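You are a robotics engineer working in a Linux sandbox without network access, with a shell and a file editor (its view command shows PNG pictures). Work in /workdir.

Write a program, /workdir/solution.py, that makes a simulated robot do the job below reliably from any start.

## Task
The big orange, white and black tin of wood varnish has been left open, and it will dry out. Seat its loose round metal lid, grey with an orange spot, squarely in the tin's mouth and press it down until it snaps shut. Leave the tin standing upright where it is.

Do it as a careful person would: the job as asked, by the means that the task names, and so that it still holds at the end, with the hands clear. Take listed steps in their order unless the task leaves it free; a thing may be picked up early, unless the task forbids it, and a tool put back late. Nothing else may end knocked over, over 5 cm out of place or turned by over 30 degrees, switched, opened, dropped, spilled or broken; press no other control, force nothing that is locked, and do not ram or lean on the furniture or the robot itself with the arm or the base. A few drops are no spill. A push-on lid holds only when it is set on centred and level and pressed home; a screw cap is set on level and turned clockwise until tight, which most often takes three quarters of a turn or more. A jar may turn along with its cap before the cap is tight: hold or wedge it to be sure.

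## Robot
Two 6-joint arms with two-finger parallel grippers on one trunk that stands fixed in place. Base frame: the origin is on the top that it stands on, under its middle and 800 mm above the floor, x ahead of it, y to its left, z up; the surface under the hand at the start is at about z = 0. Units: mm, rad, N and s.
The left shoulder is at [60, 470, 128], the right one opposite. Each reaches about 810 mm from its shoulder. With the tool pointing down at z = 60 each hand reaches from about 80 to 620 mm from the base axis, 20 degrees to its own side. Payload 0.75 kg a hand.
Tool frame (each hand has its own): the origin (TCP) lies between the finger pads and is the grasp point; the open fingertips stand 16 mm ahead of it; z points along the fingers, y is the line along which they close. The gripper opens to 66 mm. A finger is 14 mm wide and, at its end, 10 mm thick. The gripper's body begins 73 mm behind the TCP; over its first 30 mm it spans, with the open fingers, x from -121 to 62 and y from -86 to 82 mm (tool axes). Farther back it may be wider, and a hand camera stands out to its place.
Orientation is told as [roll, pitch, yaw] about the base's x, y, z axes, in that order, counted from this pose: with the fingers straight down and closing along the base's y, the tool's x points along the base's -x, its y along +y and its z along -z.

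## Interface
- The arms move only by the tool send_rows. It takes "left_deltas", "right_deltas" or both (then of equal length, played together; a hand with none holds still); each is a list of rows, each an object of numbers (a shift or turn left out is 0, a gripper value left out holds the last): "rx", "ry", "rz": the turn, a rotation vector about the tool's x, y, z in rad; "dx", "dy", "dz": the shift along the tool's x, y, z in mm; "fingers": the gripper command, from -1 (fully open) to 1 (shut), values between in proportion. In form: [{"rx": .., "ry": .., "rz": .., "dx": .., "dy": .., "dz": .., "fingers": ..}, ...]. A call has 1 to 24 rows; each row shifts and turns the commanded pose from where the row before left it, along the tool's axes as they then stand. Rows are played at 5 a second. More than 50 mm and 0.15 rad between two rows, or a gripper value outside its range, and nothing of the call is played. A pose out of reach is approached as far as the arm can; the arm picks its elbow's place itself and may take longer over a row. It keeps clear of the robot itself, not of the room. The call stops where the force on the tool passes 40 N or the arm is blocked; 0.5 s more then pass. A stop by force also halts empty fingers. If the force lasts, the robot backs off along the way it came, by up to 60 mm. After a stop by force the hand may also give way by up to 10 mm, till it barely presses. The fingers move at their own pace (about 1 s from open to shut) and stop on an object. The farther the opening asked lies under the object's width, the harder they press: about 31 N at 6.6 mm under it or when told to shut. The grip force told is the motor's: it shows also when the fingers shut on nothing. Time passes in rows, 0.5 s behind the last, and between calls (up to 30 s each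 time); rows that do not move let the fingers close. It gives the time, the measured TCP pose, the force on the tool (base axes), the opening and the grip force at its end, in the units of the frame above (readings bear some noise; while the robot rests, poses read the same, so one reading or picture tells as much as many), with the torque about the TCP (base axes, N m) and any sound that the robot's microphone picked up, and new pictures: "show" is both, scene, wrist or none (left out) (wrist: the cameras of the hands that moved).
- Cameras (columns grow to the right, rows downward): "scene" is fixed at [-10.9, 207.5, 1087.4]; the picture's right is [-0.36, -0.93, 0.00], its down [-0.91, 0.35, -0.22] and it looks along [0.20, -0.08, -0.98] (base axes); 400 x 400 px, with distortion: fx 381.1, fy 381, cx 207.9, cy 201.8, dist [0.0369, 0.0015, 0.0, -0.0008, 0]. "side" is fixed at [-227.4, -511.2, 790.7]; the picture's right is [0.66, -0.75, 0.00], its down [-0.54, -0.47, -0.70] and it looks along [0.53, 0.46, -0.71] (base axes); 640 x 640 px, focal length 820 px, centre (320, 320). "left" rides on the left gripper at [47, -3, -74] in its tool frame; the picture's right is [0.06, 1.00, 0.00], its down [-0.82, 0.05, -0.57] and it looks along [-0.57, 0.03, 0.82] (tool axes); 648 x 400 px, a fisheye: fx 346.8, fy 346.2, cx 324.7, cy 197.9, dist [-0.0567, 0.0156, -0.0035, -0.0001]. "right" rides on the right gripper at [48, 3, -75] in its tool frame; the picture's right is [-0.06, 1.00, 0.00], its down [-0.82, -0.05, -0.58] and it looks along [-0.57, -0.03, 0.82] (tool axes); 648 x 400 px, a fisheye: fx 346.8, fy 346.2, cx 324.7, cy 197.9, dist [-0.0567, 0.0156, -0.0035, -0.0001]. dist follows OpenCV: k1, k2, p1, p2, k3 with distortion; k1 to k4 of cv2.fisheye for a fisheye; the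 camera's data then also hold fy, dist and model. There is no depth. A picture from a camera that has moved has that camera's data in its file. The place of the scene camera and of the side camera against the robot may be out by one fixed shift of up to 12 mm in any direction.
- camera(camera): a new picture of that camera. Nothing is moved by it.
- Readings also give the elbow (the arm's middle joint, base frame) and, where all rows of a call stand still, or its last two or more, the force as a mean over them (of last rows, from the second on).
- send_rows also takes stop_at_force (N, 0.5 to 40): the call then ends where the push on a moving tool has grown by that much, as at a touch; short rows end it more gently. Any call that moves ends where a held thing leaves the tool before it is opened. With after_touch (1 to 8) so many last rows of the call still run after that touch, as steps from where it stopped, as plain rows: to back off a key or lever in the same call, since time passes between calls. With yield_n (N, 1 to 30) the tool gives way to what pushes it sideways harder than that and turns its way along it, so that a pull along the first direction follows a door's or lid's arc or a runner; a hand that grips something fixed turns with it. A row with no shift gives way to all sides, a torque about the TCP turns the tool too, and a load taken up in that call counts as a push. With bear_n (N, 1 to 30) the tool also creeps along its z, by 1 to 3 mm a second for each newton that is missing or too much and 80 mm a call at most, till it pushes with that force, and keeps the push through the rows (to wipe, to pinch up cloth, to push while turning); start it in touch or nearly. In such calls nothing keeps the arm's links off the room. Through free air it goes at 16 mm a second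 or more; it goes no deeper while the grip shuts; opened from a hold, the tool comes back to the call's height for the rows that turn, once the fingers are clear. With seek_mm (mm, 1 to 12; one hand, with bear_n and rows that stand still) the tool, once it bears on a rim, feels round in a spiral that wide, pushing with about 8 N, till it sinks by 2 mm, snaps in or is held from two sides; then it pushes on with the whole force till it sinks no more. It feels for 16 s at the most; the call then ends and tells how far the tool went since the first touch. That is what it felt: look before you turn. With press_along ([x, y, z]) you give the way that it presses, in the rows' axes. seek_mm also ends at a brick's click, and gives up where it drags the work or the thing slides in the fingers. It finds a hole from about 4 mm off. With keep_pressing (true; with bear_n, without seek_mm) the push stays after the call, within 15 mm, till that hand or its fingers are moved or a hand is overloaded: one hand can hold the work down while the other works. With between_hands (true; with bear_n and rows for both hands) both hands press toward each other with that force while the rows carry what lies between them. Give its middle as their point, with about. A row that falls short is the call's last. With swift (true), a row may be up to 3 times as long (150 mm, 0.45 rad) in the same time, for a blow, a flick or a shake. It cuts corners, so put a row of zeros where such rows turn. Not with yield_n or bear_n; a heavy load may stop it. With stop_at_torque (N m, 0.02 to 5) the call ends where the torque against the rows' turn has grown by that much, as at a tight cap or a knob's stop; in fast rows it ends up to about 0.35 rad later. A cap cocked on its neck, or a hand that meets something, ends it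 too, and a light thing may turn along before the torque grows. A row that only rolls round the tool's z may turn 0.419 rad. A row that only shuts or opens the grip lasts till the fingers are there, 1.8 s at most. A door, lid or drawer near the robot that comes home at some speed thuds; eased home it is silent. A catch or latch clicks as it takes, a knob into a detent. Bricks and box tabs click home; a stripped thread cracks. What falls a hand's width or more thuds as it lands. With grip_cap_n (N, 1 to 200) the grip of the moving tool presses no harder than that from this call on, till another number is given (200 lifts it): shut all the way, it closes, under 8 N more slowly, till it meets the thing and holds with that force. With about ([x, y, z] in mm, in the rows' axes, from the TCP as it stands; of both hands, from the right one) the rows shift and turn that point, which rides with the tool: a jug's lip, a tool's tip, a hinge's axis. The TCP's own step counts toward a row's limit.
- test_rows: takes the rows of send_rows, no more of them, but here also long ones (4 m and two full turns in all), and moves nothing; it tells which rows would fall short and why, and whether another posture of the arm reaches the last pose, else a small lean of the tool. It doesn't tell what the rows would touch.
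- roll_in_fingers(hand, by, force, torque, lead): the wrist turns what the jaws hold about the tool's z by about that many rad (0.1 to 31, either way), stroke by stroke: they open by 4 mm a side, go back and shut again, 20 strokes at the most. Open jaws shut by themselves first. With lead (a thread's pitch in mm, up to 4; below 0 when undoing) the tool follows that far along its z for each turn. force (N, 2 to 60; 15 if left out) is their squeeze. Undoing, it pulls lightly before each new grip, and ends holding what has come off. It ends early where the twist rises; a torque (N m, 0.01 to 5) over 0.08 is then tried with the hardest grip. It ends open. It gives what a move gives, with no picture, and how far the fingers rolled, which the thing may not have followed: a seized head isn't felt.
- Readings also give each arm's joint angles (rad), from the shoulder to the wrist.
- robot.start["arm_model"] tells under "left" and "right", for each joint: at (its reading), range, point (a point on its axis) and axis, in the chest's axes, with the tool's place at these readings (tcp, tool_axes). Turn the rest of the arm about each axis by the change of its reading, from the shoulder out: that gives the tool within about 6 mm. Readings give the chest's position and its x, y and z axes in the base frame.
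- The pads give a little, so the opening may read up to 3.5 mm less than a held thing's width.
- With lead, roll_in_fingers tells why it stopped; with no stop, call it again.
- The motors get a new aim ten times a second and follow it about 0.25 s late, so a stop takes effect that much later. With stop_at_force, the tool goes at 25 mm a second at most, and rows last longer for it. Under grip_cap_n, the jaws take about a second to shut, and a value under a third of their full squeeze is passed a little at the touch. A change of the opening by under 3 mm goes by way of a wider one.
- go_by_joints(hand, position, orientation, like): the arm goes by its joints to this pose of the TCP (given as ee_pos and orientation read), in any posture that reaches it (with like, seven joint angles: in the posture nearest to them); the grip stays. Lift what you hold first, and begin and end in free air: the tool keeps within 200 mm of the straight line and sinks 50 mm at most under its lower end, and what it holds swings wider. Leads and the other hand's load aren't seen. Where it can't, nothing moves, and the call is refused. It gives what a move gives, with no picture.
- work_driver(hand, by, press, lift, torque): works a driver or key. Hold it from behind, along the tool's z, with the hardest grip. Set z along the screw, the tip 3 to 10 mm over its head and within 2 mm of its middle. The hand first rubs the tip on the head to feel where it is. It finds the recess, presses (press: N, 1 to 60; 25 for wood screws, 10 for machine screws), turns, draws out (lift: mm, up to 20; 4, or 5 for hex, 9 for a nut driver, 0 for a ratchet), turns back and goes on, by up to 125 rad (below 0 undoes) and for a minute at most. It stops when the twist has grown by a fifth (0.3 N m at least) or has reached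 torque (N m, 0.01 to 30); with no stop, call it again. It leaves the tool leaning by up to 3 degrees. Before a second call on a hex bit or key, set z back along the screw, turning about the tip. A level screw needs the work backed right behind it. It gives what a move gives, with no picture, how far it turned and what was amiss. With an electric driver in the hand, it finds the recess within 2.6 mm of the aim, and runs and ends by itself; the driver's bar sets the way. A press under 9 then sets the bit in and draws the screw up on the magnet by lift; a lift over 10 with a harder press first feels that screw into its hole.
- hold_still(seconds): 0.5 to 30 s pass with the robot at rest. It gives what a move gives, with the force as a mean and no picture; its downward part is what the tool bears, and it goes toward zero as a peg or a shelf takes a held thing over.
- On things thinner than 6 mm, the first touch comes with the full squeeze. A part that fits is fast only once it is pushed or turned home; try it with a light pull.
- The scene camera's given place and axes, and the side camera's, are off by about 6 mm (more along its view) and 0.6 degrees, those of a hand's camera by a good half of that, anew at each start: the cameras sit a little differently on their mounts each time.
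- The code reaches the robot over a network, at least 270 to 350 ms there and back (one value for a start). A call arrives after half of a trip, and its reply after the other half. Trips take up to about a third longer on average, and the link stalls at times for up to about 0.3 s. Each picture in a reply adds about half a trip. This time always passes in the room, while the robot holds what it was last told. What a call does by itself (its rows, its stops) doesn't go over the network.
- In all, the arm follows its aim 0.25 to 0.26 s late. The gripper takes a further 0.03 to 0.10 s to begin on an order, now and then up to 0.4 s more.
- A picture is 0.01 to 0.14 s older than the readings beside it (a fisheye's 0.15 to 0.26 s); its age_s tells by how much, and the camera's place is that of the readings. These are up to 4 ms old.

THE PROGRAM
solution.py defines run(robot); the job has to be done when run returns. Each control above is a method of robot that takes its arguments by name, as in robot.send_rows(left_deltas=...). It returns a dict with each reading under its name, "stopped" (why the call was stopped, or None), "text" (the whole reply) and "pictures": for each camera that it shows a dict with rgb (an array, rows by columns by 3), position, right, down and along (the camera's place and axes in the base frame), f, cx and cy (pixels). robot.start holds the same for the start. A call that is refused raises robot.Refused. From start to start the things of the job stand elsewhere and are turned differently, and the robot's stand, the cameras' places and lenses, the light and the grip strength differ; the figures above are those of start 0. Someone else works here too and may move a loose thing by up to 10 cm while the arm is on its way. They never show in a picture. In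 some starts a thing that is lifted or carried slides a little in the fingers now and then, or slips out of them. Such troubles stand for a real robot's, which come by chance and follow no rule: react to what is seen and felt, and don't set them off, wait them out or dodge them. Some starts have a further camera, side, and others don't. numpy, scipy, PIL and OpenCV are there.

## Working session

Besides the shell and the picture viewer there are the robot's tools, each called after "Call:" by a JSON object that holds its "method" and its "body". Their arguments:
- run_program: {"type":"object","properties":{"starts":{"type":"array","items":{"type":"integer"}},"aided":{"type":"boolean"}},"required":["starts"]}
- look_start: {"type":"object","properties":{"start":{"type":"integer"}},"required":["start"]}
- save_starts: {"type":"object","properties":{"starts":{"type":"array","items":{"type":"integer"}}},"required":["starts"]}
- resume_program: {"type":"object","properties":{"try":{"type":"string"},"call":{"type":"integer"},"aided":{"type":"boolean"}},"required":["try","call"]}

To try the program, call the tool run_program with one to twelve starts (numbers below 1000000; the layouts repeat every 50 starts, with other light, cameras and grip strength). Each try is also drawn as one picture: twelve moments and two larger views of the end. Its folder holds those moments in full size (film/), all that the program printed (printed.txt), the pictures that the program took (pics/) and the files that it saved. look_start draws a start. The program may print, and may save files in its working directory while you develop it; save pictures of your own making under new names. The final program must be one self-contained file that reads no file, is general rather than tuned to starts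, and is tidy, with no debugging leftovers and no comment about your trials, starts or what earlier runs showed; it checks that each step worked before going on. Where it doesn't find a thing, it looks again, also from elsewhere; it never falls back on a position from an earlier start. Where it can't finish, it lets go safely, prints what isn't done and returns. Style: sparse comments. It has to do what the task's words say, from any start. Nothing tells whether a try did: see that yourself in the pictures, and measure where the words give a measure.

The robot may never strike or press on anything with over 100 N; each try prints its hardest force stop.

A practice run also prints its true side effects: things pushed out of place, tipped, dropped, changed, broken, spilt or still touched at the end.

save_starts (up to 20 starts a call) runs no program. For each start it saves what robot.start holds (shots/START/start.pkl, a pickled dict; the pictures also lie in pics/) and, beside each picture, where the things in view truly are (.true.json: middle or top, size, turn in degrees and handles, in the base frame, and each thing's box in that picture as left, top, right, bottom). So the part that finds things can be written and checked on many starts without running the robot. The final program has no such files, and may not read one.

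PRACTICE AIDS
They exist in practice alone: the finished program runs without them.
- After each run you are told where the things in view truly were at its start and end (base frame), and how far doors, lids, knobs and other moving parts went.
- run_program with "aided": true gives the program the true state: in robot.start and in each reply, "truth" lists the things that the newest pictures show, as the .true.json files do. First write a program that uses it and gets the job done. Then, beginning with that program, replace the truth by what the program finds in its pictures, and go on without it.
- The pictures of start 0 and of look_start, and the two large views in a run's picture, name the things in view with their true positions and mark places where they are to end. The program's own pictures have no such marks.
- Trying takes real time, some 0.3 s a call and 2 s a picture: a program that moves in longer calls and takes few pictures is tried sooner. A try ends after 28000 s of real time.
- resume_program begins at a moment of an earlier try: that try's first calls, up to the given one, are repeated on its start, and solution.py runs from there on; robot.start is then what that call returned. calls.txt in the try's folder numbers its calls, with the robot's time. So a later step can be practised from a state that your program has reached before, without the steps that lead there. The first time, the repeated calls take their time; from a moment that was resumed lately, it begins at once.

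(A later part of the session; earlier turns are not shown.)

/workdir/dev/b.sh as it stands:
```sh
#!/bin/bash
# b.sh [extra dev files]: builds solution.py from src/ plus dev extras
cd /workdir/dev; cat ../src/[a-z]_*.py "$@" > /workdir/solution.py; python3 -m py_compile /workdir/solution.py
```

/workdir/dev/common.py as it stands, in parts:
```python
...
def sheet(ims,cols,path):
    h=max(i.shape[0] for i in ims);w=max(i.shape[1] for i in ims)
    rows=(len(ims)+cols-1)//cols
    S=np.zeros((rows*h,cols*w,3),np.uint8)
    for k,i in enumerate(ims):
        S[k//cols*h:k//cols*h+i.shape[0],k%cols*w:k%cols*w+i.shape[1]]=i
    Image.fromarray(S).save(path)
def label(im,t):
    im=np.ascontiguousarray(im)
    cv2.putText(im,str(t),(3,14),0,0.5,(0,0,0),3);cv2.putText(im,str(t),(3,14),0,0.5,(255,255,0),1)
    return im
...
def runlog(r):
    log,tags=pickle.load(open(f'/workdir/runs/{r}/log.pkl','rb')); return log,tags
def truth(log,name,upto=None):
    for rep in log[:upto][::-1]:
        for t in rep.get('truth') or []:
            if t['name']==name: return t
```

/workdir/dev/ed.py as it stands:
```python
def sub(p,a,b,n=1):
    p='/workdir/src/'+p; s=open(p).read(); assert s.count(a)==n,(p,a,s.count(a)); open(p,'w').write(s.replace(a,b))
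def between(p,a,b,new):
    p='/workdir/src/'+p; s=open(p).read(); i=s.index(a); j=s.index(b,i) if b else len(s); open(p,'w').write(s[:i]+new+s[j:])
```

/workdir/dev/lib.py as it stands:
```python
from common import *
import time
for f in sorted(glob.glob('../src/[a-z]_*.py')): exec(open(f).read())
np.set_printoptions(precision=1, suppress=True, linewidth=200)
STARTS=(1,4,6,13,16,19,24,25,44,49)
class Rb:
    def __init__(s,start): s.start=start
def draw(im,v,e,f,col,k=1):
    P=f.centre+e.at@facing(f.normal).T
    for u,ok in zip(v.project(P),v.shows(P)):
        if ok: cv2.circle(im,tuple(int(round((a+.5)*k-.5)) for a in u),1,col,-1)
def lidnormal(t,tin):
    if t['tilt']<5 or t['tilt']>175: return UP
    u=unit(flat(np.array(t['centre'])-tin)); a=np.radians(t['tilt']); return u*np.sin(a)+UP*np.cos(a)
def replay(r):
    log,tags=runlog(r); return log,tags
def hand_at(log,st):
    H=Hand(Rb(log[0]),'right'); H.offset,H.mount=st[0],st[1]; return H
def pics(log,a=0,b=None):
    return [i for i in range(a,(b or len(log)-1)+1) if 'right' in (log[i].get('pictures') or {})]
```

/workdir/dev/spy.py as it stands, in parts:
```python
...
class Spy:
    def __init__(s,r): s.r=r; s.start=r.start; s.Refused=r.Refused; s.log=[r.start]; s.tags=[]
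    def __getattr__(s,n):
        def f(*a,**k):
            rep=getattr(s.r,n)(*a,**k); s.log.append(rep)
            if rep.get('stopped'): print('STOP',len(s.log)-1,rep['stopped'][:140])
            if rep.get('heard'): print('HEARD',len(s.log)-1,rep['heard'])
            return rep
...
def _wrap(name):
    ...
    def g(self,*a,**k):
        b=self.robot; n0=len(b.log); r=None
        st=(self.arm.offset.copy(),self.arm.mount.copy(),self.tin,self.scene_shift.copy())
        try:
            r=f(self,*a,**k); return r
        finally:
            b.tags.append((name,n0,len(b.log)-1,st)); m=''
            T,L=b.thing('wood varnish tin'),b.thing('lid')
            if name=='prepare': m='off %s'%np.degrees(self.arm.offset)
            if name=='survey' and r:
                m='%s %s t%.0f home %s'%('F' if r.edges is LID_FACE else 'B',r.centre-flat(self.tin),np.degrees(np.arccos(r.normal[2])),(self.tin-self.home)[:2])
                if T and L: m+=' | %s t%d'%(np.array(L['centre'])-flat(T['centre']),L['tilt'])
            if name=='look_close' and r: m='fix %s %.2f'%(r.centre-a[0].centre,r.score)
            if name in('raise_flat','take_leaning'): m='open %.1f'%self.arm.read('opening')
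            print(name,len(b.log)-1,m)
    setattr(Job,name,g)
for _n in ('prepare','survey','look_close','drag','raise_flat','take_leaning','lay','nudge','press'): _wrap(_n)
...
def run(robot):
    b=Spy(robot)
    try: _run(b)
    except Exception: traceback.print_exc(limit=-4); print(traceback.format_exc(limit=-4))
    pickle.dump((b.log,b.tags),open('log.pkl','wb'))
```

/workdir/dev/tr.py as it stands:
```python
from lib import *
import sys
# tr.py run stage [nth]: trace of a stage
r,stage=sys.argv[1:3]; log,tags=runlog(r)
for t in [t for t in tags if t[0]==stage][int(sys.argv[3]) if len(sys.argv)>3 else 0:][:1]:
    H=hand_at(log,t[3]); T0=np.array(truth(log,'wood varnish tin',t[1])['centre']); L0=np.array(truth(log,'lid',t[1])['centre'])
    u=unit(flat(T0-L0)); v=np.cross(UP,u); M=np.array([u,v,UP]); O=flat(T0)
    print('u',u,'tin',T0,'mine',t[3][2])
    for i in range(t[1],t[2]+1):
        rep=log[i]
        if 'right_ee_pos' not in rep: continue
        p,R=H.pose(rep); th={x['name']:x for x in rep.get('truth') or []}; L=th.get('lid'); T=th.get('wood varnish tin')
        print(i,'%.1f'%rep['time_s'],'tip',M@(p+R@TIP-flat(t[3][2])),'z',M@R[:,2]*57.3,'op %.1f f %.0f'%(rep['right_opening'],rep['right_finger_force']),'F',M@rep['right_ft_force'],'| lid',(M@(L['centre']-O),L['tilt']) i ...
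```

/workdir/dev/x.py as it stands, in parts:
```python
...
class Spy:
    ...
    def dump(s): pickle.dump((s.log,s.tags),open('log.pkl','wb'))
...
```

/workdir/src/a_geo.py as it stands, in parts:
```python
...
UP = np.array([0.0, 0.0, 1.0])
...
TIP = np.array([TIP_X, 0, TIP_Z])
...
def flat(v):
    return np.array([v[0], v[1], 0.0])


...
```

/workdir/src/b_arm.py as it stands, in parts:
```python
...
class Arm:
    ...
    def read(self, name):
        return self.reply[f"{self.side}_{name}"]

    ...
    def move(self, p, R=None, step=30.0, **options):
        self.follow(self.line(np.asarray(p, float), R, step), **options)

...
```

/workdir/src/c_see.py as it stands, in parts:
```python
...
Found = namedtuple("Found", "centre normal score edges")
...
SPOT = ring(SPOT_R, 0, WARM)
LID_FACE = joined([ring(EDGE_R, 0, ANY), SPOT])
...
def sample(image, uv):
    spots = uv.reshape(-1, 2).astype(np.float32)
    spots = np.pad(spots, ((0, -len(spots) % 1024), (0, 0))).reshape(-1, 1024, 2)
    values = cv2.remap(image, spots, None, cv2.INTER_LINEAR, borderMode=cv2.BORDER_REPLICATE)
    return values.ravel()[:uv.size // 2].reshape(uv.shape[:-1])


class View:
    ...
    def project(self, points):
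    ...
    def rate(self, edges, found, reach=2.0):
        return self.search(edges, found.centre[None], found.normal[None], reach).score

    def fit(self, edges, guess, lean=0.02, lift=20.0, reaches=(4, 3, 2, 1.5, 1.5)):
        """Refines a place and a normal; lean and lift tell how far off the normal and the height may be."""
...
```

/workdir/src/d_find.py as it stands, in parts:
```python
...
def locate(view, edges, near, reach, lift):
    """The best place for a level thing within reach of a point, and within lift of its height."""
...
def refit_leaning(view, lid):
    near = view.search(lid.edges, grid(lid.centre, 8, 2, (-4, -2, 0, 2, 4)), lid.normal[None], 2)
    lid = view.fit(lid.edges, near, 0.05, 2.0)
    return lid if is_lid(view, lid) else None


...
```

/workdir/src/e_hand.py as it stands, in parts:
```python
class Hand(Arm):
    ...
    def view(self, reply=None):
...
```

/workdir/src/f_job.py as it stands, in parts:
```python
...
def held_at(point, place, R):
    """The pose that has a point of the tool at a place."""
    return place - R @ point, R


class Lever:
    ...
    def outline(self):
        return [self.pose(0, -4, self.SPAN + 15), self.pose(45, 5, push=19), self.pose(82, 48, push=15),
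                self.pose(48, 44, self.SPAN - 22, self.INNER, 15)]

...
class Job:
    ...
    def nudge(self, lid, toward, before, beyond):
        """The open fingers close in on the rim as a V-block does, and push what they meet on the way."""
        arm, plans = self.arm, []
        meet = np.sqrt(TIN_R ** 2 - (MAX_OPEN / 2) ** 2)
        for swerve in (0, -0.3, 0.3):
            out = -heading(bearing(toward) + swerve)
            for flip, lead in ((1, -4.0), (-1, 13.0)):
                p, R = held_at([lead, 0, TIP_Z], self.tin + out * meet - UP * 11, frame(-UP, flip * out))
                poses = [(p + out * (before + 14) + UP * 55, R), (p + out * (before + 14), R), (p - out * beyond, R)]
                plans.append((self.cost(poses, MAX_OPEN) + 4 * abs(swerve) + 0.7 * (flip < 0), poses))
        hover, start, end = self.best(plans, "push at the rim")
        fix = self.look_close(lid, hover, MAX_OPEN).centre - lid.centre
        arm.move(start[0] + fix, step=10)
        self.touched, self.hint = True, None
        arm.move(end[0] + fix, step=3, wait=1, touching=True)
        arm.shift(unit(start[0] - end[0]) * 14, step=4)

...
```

Call:
{"method": "run_program", "body": {"starts": [14,4,18,22], "aided": true}}

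```text
start 14: the program ran to its end; ended at 176 s after 55 calls; force stops 0; side effects: none; picture: runs/020_start14/film.png
truly, at the start (base frame, mm): wood varnish tin middle [158.0, -190.0, 59.0], turned -92.0 degrees; model table middle [310.0, 375.0, 51.0], turned 172.0 degrees; small wooden chair middle [627.0, -481.0, 165.0], turned 174.0 degrees; model stool middle [480.0, 340.0, 38.0], turned -168.0 degrees; plywood offcut middle [410.0, 545.0, 5.0], turned -145.0 degrees; paint mixing cup middle [260.0, 485.0, 23.0], turned 180.0 degrees; plywood offcut middle [385.0, 600.0, 5.0], turned 160.0 degrees; turntable plate middle [623.0, -491.0, 72.0], turned to 0.0 degrees (shut 0.0, open 90.0); beeswax block middle [275.0, 590.0, 11.0], turned -85.0 degrees; battery charger middle [520.0, 600.0, 14.0], turned -90.0 degrees; blue art brush middle [430.0, 255.0, 5.0], turned -3.0 degrees; rinsing glass middle [265.0, 255.0, 46.0], turned 180.0 degrees; sanding block middle [425.0, 710.0, 15.0], turned -176.0 degrees; charging lead middle [603.0, 360.0, 2.0]; stubby brush middle [712.0, -473.0, 82.0], turned -142.0 degrees; red art brush middle [425.0, 215.0, 5.0], turned 3.0 degrees
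truly, at the end (base frame, mm): wood varnish tin middle [156.0, -191.0, 59.0], turned -91.0 degrees; model table middle [310.0, 375.0, 51.0], turned 172.0 degrees; paint mixing cup middle [260.0, 485.0, 23.0], turned 180.0 degrees; model stool middle [480.0, 340.0, 38.0], turned -168.0 degrees; beeswax block middle [275.0, 590.0, 11.0], turned -85.0 degrees; plywood offcut middle [410.0, 545.0, 5.0], turned -145.0 degrees; rinsing glass middle [265.0, 255.0, 46.0], turned 180.0 degrees; plywood offcut middle [385.0, 600.0, 5.0], turned 160.0 degrees; small wooden chair middle [627.0, -481.0, 165.0], turned 174.0 degrees; lid middle [156.0, -191.0, 119.0], turned 174.0 degrees; blue art brush middle [430.0, 255.0, 5.0], turned -3.0 degrees; turntable plate middle [623.0, -491.0, 72.0], turned to 0.0 degrees (shut 0.0, open 90.0); sponge middle [275.0, 705.0, 16.0]; battery charger middle [520.0, 600.0, 14.0], turned -90.0 degrees; lid of the green paint middle [270.0, 145.0, 45.0], turned 180.0 degrees; lid of the blue paint middle [350.0, 145.0, 45.0], turned 180.0 degrees
truly, parts that move: turntable plate turns from 0 (shut) to 90 (open) degrees: 0 at the start, 0 to 0 on the way, 0 at the end; teach arm fore link turns from 0 (shut) to 100 (open) degrees: 0 at the start, 0 to 0 on the way, 0 at the end; teach arm upper link turns from 0 (shut) to 60 (open) degrees: -0 at the start, -0 to -0 on the way, -0 at the end; teach arm hand turns from 0 (shut) to 110 (open) degrees: 0 at the start, 0 to 0 on the way, 0 at the end; teach arm swivel turns from 0 (shut) to -45 (open) degrees: -0 at the start, -0 to -0 on the way, -0 at the end
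prepare 7 off [-0.  -0.3 -0.6 -0.  -0.5  1.8]
survey 15 F [33.1 61.2 52.4] t72 home [-0.6 -0.3] | [35. 61. 49.] t72
look_close 18 fix [7.2 2.4 0.4] 0.76
take_leaning 23 open 2.2
lay 33 
survey 35 F [ 29.9   9.2 120. ] t1 home [0.5 0.6] | [ 31.   9. 119.] t0
look_close 37 fix [4.  0.6 2.4] 0.84
nudge 40 
survey 42 F [  0.6   0.5 120. ] t3 home [ 1.8 -1.2] | [  2.  -1. 119.] t0
look_close 43 fix [0.4 0.3 3.5] 0.87
HEARD 50 snap
press 51 
survey 53 F [ -0.4  -0.2 120. ] t5 home [1.2 0.8] | [  0.   0. 119.] t0
The lid is shut, and the tin stands where it stood.

start 4: the program ran to its end; ended at 202 s after 73 calls; force stops 0; side effects: none; picture: runs/020_start4/film.png
truly, at the start (base frame, mm): wood varnish tin middle [143.0, -152.0, 59.0], turned 91.0 degrees; lid of the green paint middle [270.0, 145.0, 45.0], turned 180.0 degrees; lid middle [267.0, -54.0, 2.0], turned 84.0 degrees; lid of the blue paint middle [350.0, 145.0, 45.0], turned 180.0 degrees; pot of green paint middle [270.0, 145.0, 24.0], turned 180.0 degrees; pot of blue paint middle [350.0, 145.0, 24.0], turned 180.0 degrees; lid of the red paint middle [430.0, 145.0, 45.0], turned 180.0 degrees; red elbow wire middle [557.0, -52.0, 147.0]; pot of red paint middle [430.0, 145.0, 24.0], turned 180.0 degrees; teach arm upper link middle [563.0, -42.0, 127.0], turned to -0.0 degrees (shut 0.0, open 60.0); teach arm fore link middle [554.0, -68.0, 90.0], turned to 0.0 degrees (shut 0.0, open 100.0); stirring stick middle [480.0, 95.0, 2.0], turned -4.0 degrees; rinsing glass middle [265.0, 255.0, 46.0], turned 180.0 degrees; teach arm hand middle [549.0, -51.0, 38.0], turned to 0.0 degrees (shut 0.0, open 110.0); teach arm swivel middle [587.0, -17.0, 85.0], turned to -0.0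 degrees (shut 0.0, open -45.0); small wooden chair middle [627.0, -481.0, 165.0], turned 174.0 degrees
truly, at the end (base frame, mm): wood varnish tin middle [140.0, -152.0, 59.0], turned 92.0 degrees; model table middle [310.0, 375.0, 51.0], turned 172.0 degrees; paint mixing cup middle [260.0, 485.0, 23.0], turned 180.0 degrees; beeswax block middle [275.0, 590.0, 11.0], turned -85.0 degrees; model stool middle [480.0, 340.0, 38.0], turned -168.0 degrees; plywood offcut middle [410.0, 545.0, 5.0], turned -145.0 degrees; rinsing glass middle [265.0, 255.0, 46.0], turned 180.0 degrees; small wooden chair middle [627.0, -481.0, 165.0], turned 174.0 degrees; turntable plate middle [623.0, -491.0, 72.0], turned to 0.0 degrees (shut 0.0, open 90.0); blue art brush middle [430.0, 255.0, 5.0], turned -3.0 degrees; lid middle [140.0, -152.0, 119.0], turned -121.0 degrees; battery charger middle [520.0, 600.0, 14.0], turned -90.0 degrees; sanding block middle [425.0, 710.0, 15.0], turned -176.0 degrees; lid of the green paint middle [270.0, 145.0, 45.0], turned 180.0 degrees; lid of the blue paint middle [350.0, 145.0, 45.0], turned 180.0 degrees; red art brush middle [425.0, 215.0, 5.0], turned 3.0 degrees
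truly, parts that move: teach arm upper link turns from 0 (shut) to 60 (open) degrees: -0 at the start, -0 to -0 on the way, -0 at the end; teach arm fore link turns from 0 (shut) to 100 (open) degrees: 0 at the start, 0 to 0 on the way, 0 at the end; teach arm hand turns from 0 (shut) to 110 (open) degrees: 0 at the start, 0 to 0 on the way, 0 at the end; teach arm swivel turns from 0 (shut) to -45 (open) degrees: -0 at the start, -0 to -0 on the way, -0 at the end; turntable plate turns from 0 (shut) to 90 (open) degrees: 0 at the start, 0 to 0 on the way, 0 at the end
prepare 9 off [-0.  -0.4 -0.5 -0.8  2.8  1.6]
survey 10 B [125.1  96.3   3. ] t1 home [-1.2 -0.4] | [124.  98.   2.] t180
look_close 11 fix [ 1.3 -0.5  0.2] 0.87
drag 18 
survey 20 B [109.6  40.4   3. ] t1 home [-0.7  0.6] | [109.  42.   2.] t180
look_close 21 fix [1.  1.3 0.3] 0.89
raise_flat 35 open 2.2
lay 45 
survey 48 F [  7.3 -14.6 120. ] t2 home [-19.4  -9.1] | [  8. -16. 119.] t0
look_close 49 fix [ 1.7 -0.4 -0. ] 0.68
nudge 52 
survey 54 F [  1.    0.9 120. ] t4 home [-19.7  -6.1] | [  2.   0. 119.] t0
look_close 55 fix [0.8 0.3 2.8] 0.77
HEARD 62 snap
press 63 
survey 65 F [  0.1  -0.4 120. ] t6 home [-20.9  -3.6] | [  0.   0. 119.] t0
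look_close 67 fix [-1.1 -2.8  1.3] 0.93
nudge 70 
survey 72 F [ -0.7  -0.3 120. ] t5 home [-3.7 -1.3] | [  0.   0. 119.] t0
The lid is shut, and the tin stands where it stood.

start 18: the program ran to its end; ended at 181 s after 68 calls; force stops 0; side effects: none; picture: runs/020_start18/film.png
truly, at the start (base frame, mm): wood varnish tin middle [91.0, -203.0, 59.0], turned -59.0 degrees; lid of the green paint middle [270.0, 45.0, 45.0], turned 180.0 degrees; lid of the blue paint middle [350.0, 45.0, 45.0], turned 180.0 degrees; pot of green paint middle [270.0, 45.0, 24.0], turned 180.0 degrees; pot of blue paint middle [350.0, 45.0, 24.0], turned 180.0 degrees; lid of the red paint middle [430.0, 45.0, 45.0], turned 180.0 degrees; rinsing glass middle [265.0, 155.0, 46.0], turned 180.0 degrees; pot of red paint middle [430.0, 45.0, 24.0], turned 180.0 degrees; red art brush middle [425.0, 115.0, 5.0], turned 3.0 degrees; stirring stick middle [480.0, -5.0, 2.0], turned -4.0 degrees; blue art brush middle [430.0, 155.0, 5.0], turned -3.0 degrees; lid middle [200.0, -205.0, 2.0], turned 180.0 degrees; model table middle [310.0, 275.0, 51.0], turned 172.0 degrees; red elbow wire middle [557.0, -152.0, 147.0]; teach arm upper link middle [563.0, -142.0, 127.0], turned to -0.0 degrees (shut 0.0, open 60.0); teach arm fore link middle [554.0, -168.0, 90.0], turned to 0.0 degrees (shut 0.0, open 100.0)
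truly, at the end (base frame, mm): wood varnish tin middle [89.0, -202.0, 59.0], turned -60.0 degrees; model table middle [310.0, 275.0, 51.0], turned 172.0 degrees; paint mixing cup middle [260.0, 385.0, 23.0], turned 180.0 degrees; beeswax block middle [275.0, 490.0, 11.0], turned -85.0 degrees; plywood offcut middle [385.0, 500.0, 5.0], turned 160.0 degrees; plywood offcut middle [410.0, 445.0, 5.0], turned -145.0 degrees; sponge middle [275.0, 605.0, 16.0]; sanding block middle [425.0, 610.0, 15.0], turned -176.0 degrees; battery charger middle [520.0, 500.0, 14.0], turned -90.0 degrees; small wooden chair middle [627.0, -581.0, 165.0], turned 174.0 degrees; model stool middle [480.0, 240.0, 38.0], turned -168.0 degrees; lid middle [90.0, -203.0, 119.0], turned 156.0 degrees; rinsing glass middle [265.0, 155.0, 46.0], turned 180.0 degrees; red elbow wire middle [557.0, -152.0, 147.0]; turntable plate middle [623.0, -591.0, 72.0], turned to 0.0 degrees (shut 0.0, open 90.0); teach arm fore link middle [554.0, -168.0, 90.0], turned to 0.0 degrees (shut 0.0, open 100.0)
truly, parts that move: teach arm upper link turns from 0 (shut) to 60 (open) degrees: -0 at the start, -0 to -0 on the way, -0 at the end; teach arm fore link turns from 0 (shut) to 100 (open) degrees: 0 at the start, 0 to 0 on the way, 0 at the end; teach arm hand turns from 0 (shut) to 110 (open) degrees: 0 at the start, 0 to 0 on the way, 0 at the end; turntable plate turns from 0 (shut) to 90 (open) degrees: 0 at the start, 0 to 0 on the way, 0 at the end
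prepare 11 off [-0.  -0.2 -0.5 -2.3  0.2  3.9]
survey 14 F [107.2  -2.6   3. ] t0 home [-0.5 -0.3] | [109.  -2.   2.] t0
look_close 15 fix [3.9 2.7 2.4] 0.87
raise_flat 30 open 2.4
lay 39 
survey 41 F [ 24.6 -12.1 120. ] t3 home [-15.8  -1.3] | [ 26. -13. 119.] t0
look_close 43 fix [1.3 1.5 1.2] 0.84
HEARD 45 snap
nudge 46 
survey 48 F [  0.2  -0.2 120. ] t2 home [-17.3   1.7] | [  1.  -1. 119.] t0
look_close 49 fix [0.3 0.4 4.7] 0.88
press 58 
survey 60 F [  0.4   0.  120. ] t1 home [-17.5   1.9] | [  1.  -1. 119.] t0
look_close 62 fix [-0.8  1.3  2.4] 0.90
nudge 65 
survey 67 F [  0.5   0.3 120. ] t3 home [-2.7  0.1] | [  1.  -1. 119.] t0
The lid is shut, and the tin stands where it stood.

start 22: the program ran to its end; ended at 83 s after 18 calls; force stops 0; side effects: none; picture: runs/020_start22/film.png
truly, at the start (base frame, mm): wood varnish tin middle [178.0, -172.0, 59.0], turned -93.0 degrees; lid of the green paint middle [270.0, 95.0, 45.0], turned 180.0 degrees; lid of the blue paint middle [350.0, 95.0, 45.0], turned 180.0 degrees; lid middle [200.0, -155.0, 119.0], turned 180.0 degrees; pot of green paint middle [270.0, 95.0, 24.0], turned 180.0 degrees; pot of blue paint middle [350.0, 95.0, 24.0], turned 180.0 degrees; lid of the red paint middle [430.0, 95.0, 45.0], turned 180.0 degrees; pot of red paint middle [430.0, 95.0, 24.0], turned 180.0 degrees; rinsing glass middle [265.0, 205.0, 46.0], turned 180.0 degrees; stirring stick middle [480.0, 45.0, 2.0], turned -4.0 degrees; red elbow wire middle [557.0, -102.0, 147.0]; green elbow wire middle [557.0, -100.0, 142.0]; teach arm upper link middle [563.0, -92.0, 127.0], turned to -0.0 degrees (shut 0.0, open 60.0); red art brush middle [425.0, 165.0, 5.0], turned 3.0 degrees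; teach arm fore link middle [554.0, -117.0, 90.0], turned to 0.0 degrees (shut 0.0, open 100.0); teach arm hand middle [549.0, -101.0, 38.0], turned to 0.0 degrees (shut 0.0, open 110.0)
truly, at the end (base frame, mm): wood varnish tin middle [178.0, -172.0, 59.0], turned -93.0 degrees; model table middle [310.0, 325.0, 51.0], turned 172.0 degrees; paint mixing cup middle [260.0, 435.0, 23.0], turned -180.0 degrees; beeswax block middle [275.0, 540.0, 11.0], turned -85.0 degrees; plywood offcut middle [410.0, 495.0, 5.0], turned -145.0 degrees; plywood offcut middle [385.0, 550.0, 5.0], turned 160.0 degrees; model stool middle [480.0, 290.0, 38.0], turned -168.0 degrees; sponge middle [275.0, 655.0, 16.0]; lid middle [200.0, -155.0, 119.0], turned 180.0 degrees; small wooden chair middle [627.0, -531.0, 165.0], turned 174.0 degrees; rinsing glass middle [265.0, 205.0, 46.0], turned 180.0 degrees; battery charger middle [520.0, 550.0, 14.0], turned -90.0 degrees; sanding block middle [425.0, 660.0, 15.0], turned -176.0 degrees; turntable plate middle [624.0, -541.0, 72.0], turned to 0.0 degrees (shut 0.0, open 90.0); blue art brush middle [430.0, 205.0, 5.0], turned -3.0 degrees; red art brush middle [425.0, 165.0, 5.0], turned 3.0 degrees
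truly, parts that move: teach arm upper link turns from 0 (shut) to 60 (open) degrees: -0 at the start, -0 to -0 on the way, -0 at the end; teach arm fore link turns from 0 (shut) to 100 (open) degrees: 0 at the start, 0 to 0 on the way, 0 at the end; teach arm hand turns from 0 (shut) to 110 (open) degrees: 0 at the start, 0 to 0 on the way, 0 at the end; turntable plate turns from 0 (shut) to 90 (open) degrees: 0 at the start, 0 to 0 on the way, 0 at the end; teach arm swivel turns from 0 (shut) to -45 (open) degrees: -0 at the start, -0 to -0 on the way, -0 at the end
prepare 9 off [ 0.  -0.4 -0.7 -1.5  0.2 -3.8]
survey 10 F [ 20.7  17.1 120. ] t2 home [0.7 2. ] | [ 22.  17. 119.] t0
look_close 11 
nudge 11 
Setback: the lid isn't where it was
survey 12 F [ 20.9  16.6 120. ] t1 home [0.7 2. ] | [ 22.  17. 119.] t0
look_close 13 
nudge 13 
Setback: the lid isn't where it was
survey 14 F [ 20.7  16.5 120. ] t2 home [1.  1.9] | [ 22.  17. 119.] t0
look_close 15 
nudge 15 
Setback: the lid isn't where it was
survey 16 F [ 20.3  16.7 120. ] t2 home [1.4 1.3] | [ 22.  17. 119.] t0
look_close 17 
nudge 17 
Setback: the lid isn't where it was
Not done: the lid is not shut on the tin.
```

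```bash
cd /workdir/dev && cat > t3.py <<'EOF'
from lib import *
ims=[]
for r,n in (('020_start22',0),('020_start4',2),('020_start14',0),('020_start14',2)):
    log,tags=runlog(r); t=[t for t in tags if t[0]=='look_close'][n]
    H=hand_at(log,t[3]); i=t[2]; v=H.view(log[i]); L=truth(log,'lid',i+1); T=flat(truth(log,'wood varnish tin',i+1)['centre'])
    c=np.array(L['centre'])-T+flat(t[3][2])+UP; n=lidnormal(L,T)
    lid=v.fit(LID_FACE,locate(v,LID_FACE,c,20,12),.02,3) if n[2]>.9 else refit_leaning(v,Found(c,n,0,LID_FACE))
    spot, face = (sample(v.warm, v.project(outline(lid, radius))) for radius in (9, 30))
    print(r,i,lid.centre-c,lid.score,v.rate(SPOT,lid),np.percentile(spot,30),np.percentile(face,[25,50,75]))
    im=log[i]['pictures']['right']['rgb'].copy(); im[v.open<.5]//=2; draw(im,v,LID_FACE,lid,(0,255,0)); ims.append(label(im,i))
sheet(ims,2,'v.png')
EOF
rm -f v.png; python3 t3.py; python3 tr.py 020_start4 lay; python3 tr.py 020_start18 lay;  python3 tr.py 020_start14 lay
```

```text
020_start22 11 [-0.4 -0.4  2.6] 0.3333333333333333 0.0 0.10089414 [0.1 0.1 0.1]
020_start4 49 [ 0.9  1.1 -0.2] 0.6725343322753906 0.9228974855863131 1.574167 [-0.2 -0.2 -0.2]
020_start14 18 [5.3 2.6 2.8] 0.7664734976632255 0.9230769230769231 3.934839 [-0.6 -0.6 -0.3]
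020_start14 43 [-1.   1.8  3.9] 0.8640018644787016 0.9230769230769231 4.1701465 [-0.2 -0.2 -0.2]
u [-0.9 -0.4  0. ] tin [ 122. -160.   59.] mine [ 135.5 -151.5  117. ]
36 105.8 tip [-126.6    1.4  218.8] z [ 32.2  -8.3 -46.7] op 2.2 f 25 F [-5.6 -2.5 -3.8] | lid (array([-132.2,   -7.3,  188. ]), 125) tin (array([ 0.,  0., 59.]), 0)
37 111.6 tip [-26.7 113.7 255.8] z [ 21.6 -48.  -22.7] op 2.2 f 25 F [-13.2   0.7   1.4] | lid (array([-35.6,  85.5, 239. ]), 44) tin (array([ 0.,  0., 59.]), 0)
38 114.7 tip [  4.8 120.9 246.3] z [  6.1 -55.4 -13.5] op 2.2 f 25 F [-11.1   2.8  -1.4] | lid (array([-13.4,  81.6, 232. ]), 13) tin (array([ 0.,  0., 59.]), 0)
39 117.8 tip [ 12.4  58.7 159.9] z [  7.  -55.3 -13.2] op 2.2 f 25 F [-2.6  2.3  6.3] | lid (array([ -2.2,  20.5, 146. ]), 13) tin (array([ 0.,  0., 59.]), 0)
40 119.7 tip [ 12.6  56.6 142.9] z [  6.4 -55.5 -12.9] op 2.2 f 25 F [-2.2  3.1  6.3] | lid (array([ -2.1,  18.2, 130. ]), 13) tin (array([ 0.,  0., 59.]), 0)
41 121.4 tip [ 12.8  56.7 131.4] z [  7.1 -55.5 -12.6] op 2.9 f 26 F [-0.6  0.1  9.5] | lid (array([ -1.2,  17.9, 121. ]), 10) tin (array([ 0.,  0., 59.]), 0)
42 123.2 tip [ 14.   57.1 130.3] z [  7.1 -55.4 -12.7] op 19.7 f 0 F [-3.1 -1.   6.8] | lid (array([ -1.2,  17.9, 119. ]), 1) tin (array([ 0.,  0., 59.]), 0)
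43 125.1 tip [ 14.   57.3 129.3] z [  7.1 -55.4 -12.9] op 35.6 f 0 F [-1.7 -0.2  3.1] | lid (array([ -1.2,  17.9, 119. ]), 0) tin (array([ 0.,  0., 59.]), 0)
44 127.0 tip [ 14.6  57.5 128.8] z [  7.2 -55.4 -12.9] op 51.8 f 0 F [ 0.8 -1.   2.3] | lid (array([ -1.2,  17.9, 119. ]), 0) tin (array([ 0.,  0., 59.]), 0)
45 129.0 tip [  8.4  98.2 131.8] z [  7.1 -55.4 -12.7] op 51.8 f 0 F [ 9.2 -4.1  2.5] | lid (array([ -1.2,  17.9, 119. ]), 0) tin (array([ 0.,  0., 59.]), 0)
u [-1. -0.  0.] tin [  75. -203.   59.] mine [  94.  -207.6  117. ]
31 90.2 tip [-129.1    4.4  219.8] z [ 38.3  -2.6 -42.5] op 2.4 f 33 F [ 1.   0.4 -7.5] | lid (array([-124.1,   -2. ,  192. ]), 48) tin (array([ 0.,  0., 59.]), 0)
32 93.1 tip [-112.2   49.1  245.1] z [ 47.5 -29.2 -13. ] op 2.4 f 33 F [-11.9  -5.3  -1.7] | lid (array([-104.1,   29.3,  233. ]), 14) tin (array([ 0.,  0., 59.]), 0)
33 96.1 tip [-36.4  30.6 164.2] z [ 47.6 -29.3 -12.7] op 2.4 f 33 F [-2.5  1.   5.5] | lid (array([-26.6,  13.9, 152. ]), 14) tin (array([ 0.,  0., 59.]), 0)
34 97.7 tip [-35.   30.9 146.4] z [ 47.7 -29.2 -12.7] op 2.4 f 33 F [-4.1 -0.7  5.7] | lid (array([-25.6,  13.8, 134. ]), 14) tin (array([ 0.,  0., 59.]), 0)
35 99.3 tip [-34.9  30.3 134.7] z [ 47.4 -29.5 -12.9] op 2.4 f 33 F [-1.8 -0.   7.4] | lid (array([-24.6,  13.8, 123. ]), 14) tin (array([ 0.,  0., 59.]), 0)
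36 101.3 tip [-34.5  31.1 133.4] z [ 47.5 -29.2 -13.2] op 20.4 f 0 F [0.8 1.4 4.4] | lid (array([-25.6,  13.8, 121. ]), 6) tin (array([ 0.,  0., 59.]), 0)
37 103.1 tip [-34.4  31.5 132.7] z [ 47.5 -29.3 -13.2] op 36.5 f 0 F [-3.7 -1.   4.3] | lid (array([-25.6,  13.8, 119. ]), 0) tin (array([ 0.,  0., 59.]), 0)
38 104.9 tip [-34.2  31.5 132.2] z [ 47.5 -29.3 -13.2] op 52.3 f 0 F [1.5 3.  4.5] | lid (array([-25.6,  13.8, 119. ]), 0) tin (array([ 0.,  0., 59.]), 0)
39 106.9 tip [-69.6  51.6 134.4] z [ 47.1 -29.8 -13.2] op 52.3 f 0 F [10.7  1.6  1.4] | lid (array([-25.6,  13.8, 119. ]), 0) tin (array([ 0.,  0., 59.]), 0)
u [-0.5 -0.8  0. ] tin [ 158. -190.   59.] mine [ 160.4 -192.4  117. ]
24 91.3 tip [-106.6   33.   216.7] z [ -5.2 -42.8 -37.7] op 2.2 f 31 F [-0.6  1.  -7.2] | lid (array([-107.6,    4.6,  190. ]), 79) tin (array([ 0.,  0., 59.]), 0)
25 97.2 tip [-41.4  88.1 234.5] z [-14.2 -49.5 -25.1] op 2.2 f 31 F [-10.4   5.8  -0.8] | lid (array([-50.1,  59.4, 212. ]), 123) tin (array([ 0.,  0., 59.]), 0)
26 102.8 tip [  4.9 121.5 252.7] z [-26.  -49.5 -12.8] op 2.2 f 31 F [-7.4  8.2 -2. ] | lid (array([ -5.2,  89.4, 240. ]), 13) tin (array([ 0.,  0., 59.]), 0)
27 105.9 tip [-13.5  60.3 162.8] z [-25.7 -49.5 -12.9] op 2.2 f 31 F [0.  3.1 4.7] | lid (array([-27.6,  22.7, 148. ]), 14) tin (array([ 0.,  0., 59.]), 0)
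28 107.6 tip [-10.8  58.8 146.9] z [-25.6 -49.7 -12.6] op 2.2 f 32 F [-1.8  1.6  5. ] | lid (array([-24.3,  21.2, 132. ]), 13) tin (array([ 0.,  0., 59.]), 0)
29 109.3 tip [-11.3  59.5 137.2] z [-25.8 -49.6 -12.5] op 2.8 f 31 F [-0.6  1.1  7.5] | lid (array([-25.2,  20.7, 126. ]), 9) tin (array([ 0.,  0., 59.]), 0)
30 111.1 tip [-11.3  59.9 135.1] z [-25.8 -49.5 -12.8] op 19.6 f 0 F [ 0.6 -0.3  5.1] | lid (array([-24.3,  21.2, 121. ]), 3) tin (array([ 0.,  0., 59.]), 0)
31 113.8 tip [-11.3  59.9 135. ] z [-25.8 -49.5 -12.8] op 35.7 f 0 F [ 1.8 -1.9  0.3] | lid (array([-24.3,  21.2, 119. ]), 0) tin (array([ 0.,  0., 59.]), 0)
32 116.1 tip [-11.5  60.  135.1] z [-25.8 -49.5 -12.8] op 51.5 f 0 F [ 2.2 -1.2  0.7] | lid (array([-24.3,  21.2, 119. ]), 0) tin (array([ 0.,  0., 59.]), 0)
33 118.1 tip [  7.6  95.7 137.6] z [-25.7 -49.6 -12.8] op 51.5 f 0 F [ 3.8 -8.1  2.2] | lid (array([-24.3,  21.2, 119. ]), 0) tin (array([ 0.,  0., 59.]), 0)
```

View /workdir/dev/v.png

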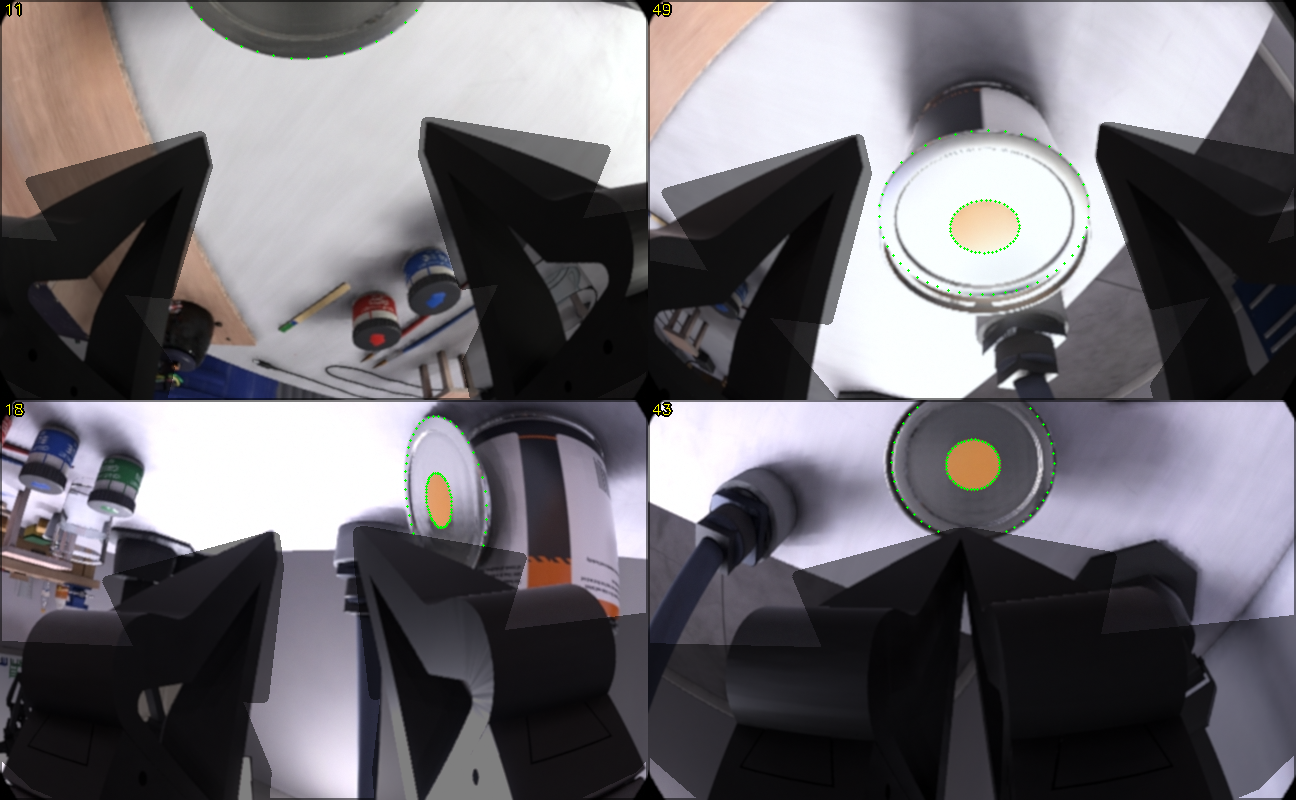

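```bash
cd /workdir/dev && cat > p.py <<'EOF'
from ed import *
f='f_job.py'
sub(f,'''                poses = [(p + out * (before + 14) + UP * 55, R), (p + out * (before + 14), R), (p - out * beyond, R)]
''','''                poses = [held_at(TIP, lid.centre + UP * 110, R), (p + out * (before + 14), R), (p - out * beyond, R)]
''')
sub(f,'''        arm.move(start[0] + fix, step=10)
        self.touched, self.hint = True, None
''','''        arm.move(start[0] + fix + UP * 45, step=20)
        arm.move(start[0] + fix, step=10)
        self.touched, self.hint = True, None
''')
EOF
python3 p.py; python3 - <<'EOF'
s=open('/workdir/dev/spy.py').read()
s=s.replace("            print(name,len(b.log)-1,m)\n","            b.lines.append('%s %d %s'%(name,len(b.log)-1,m))\n")
s=s.replace("s.tags=[]","s.tags=[]; s.lines=[]")
s=s.replace("print('STOP',len(s.log)-1,rep['stopped'][:140])","print('STOP',len(s.log)-1,rep['stopped'][:100]); s.lines.append('STOP %d %s'%(len(s.log)-1,rep['stopped'][:100]))")
s=s.replace("print('HEARD',len(s.log)-1,rep['heard'])","s.lines.append('HEARD %d %s'%(len(s.log)-1,rep['heard']))")
s=s.replace("    pickle.dump(","    open('stages.txt','w').write('\\n'.join(b.lines)+'\\n'); print(' '.join(t[0][:4] for t in b.tags if t[0] not in('survey','look_close','prepare')))\n    pickle.dump(")
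open('/workdir/dev/spy.py','w').write(s)
EOF
./b.sh spy.py
```

```text
(no output)
```

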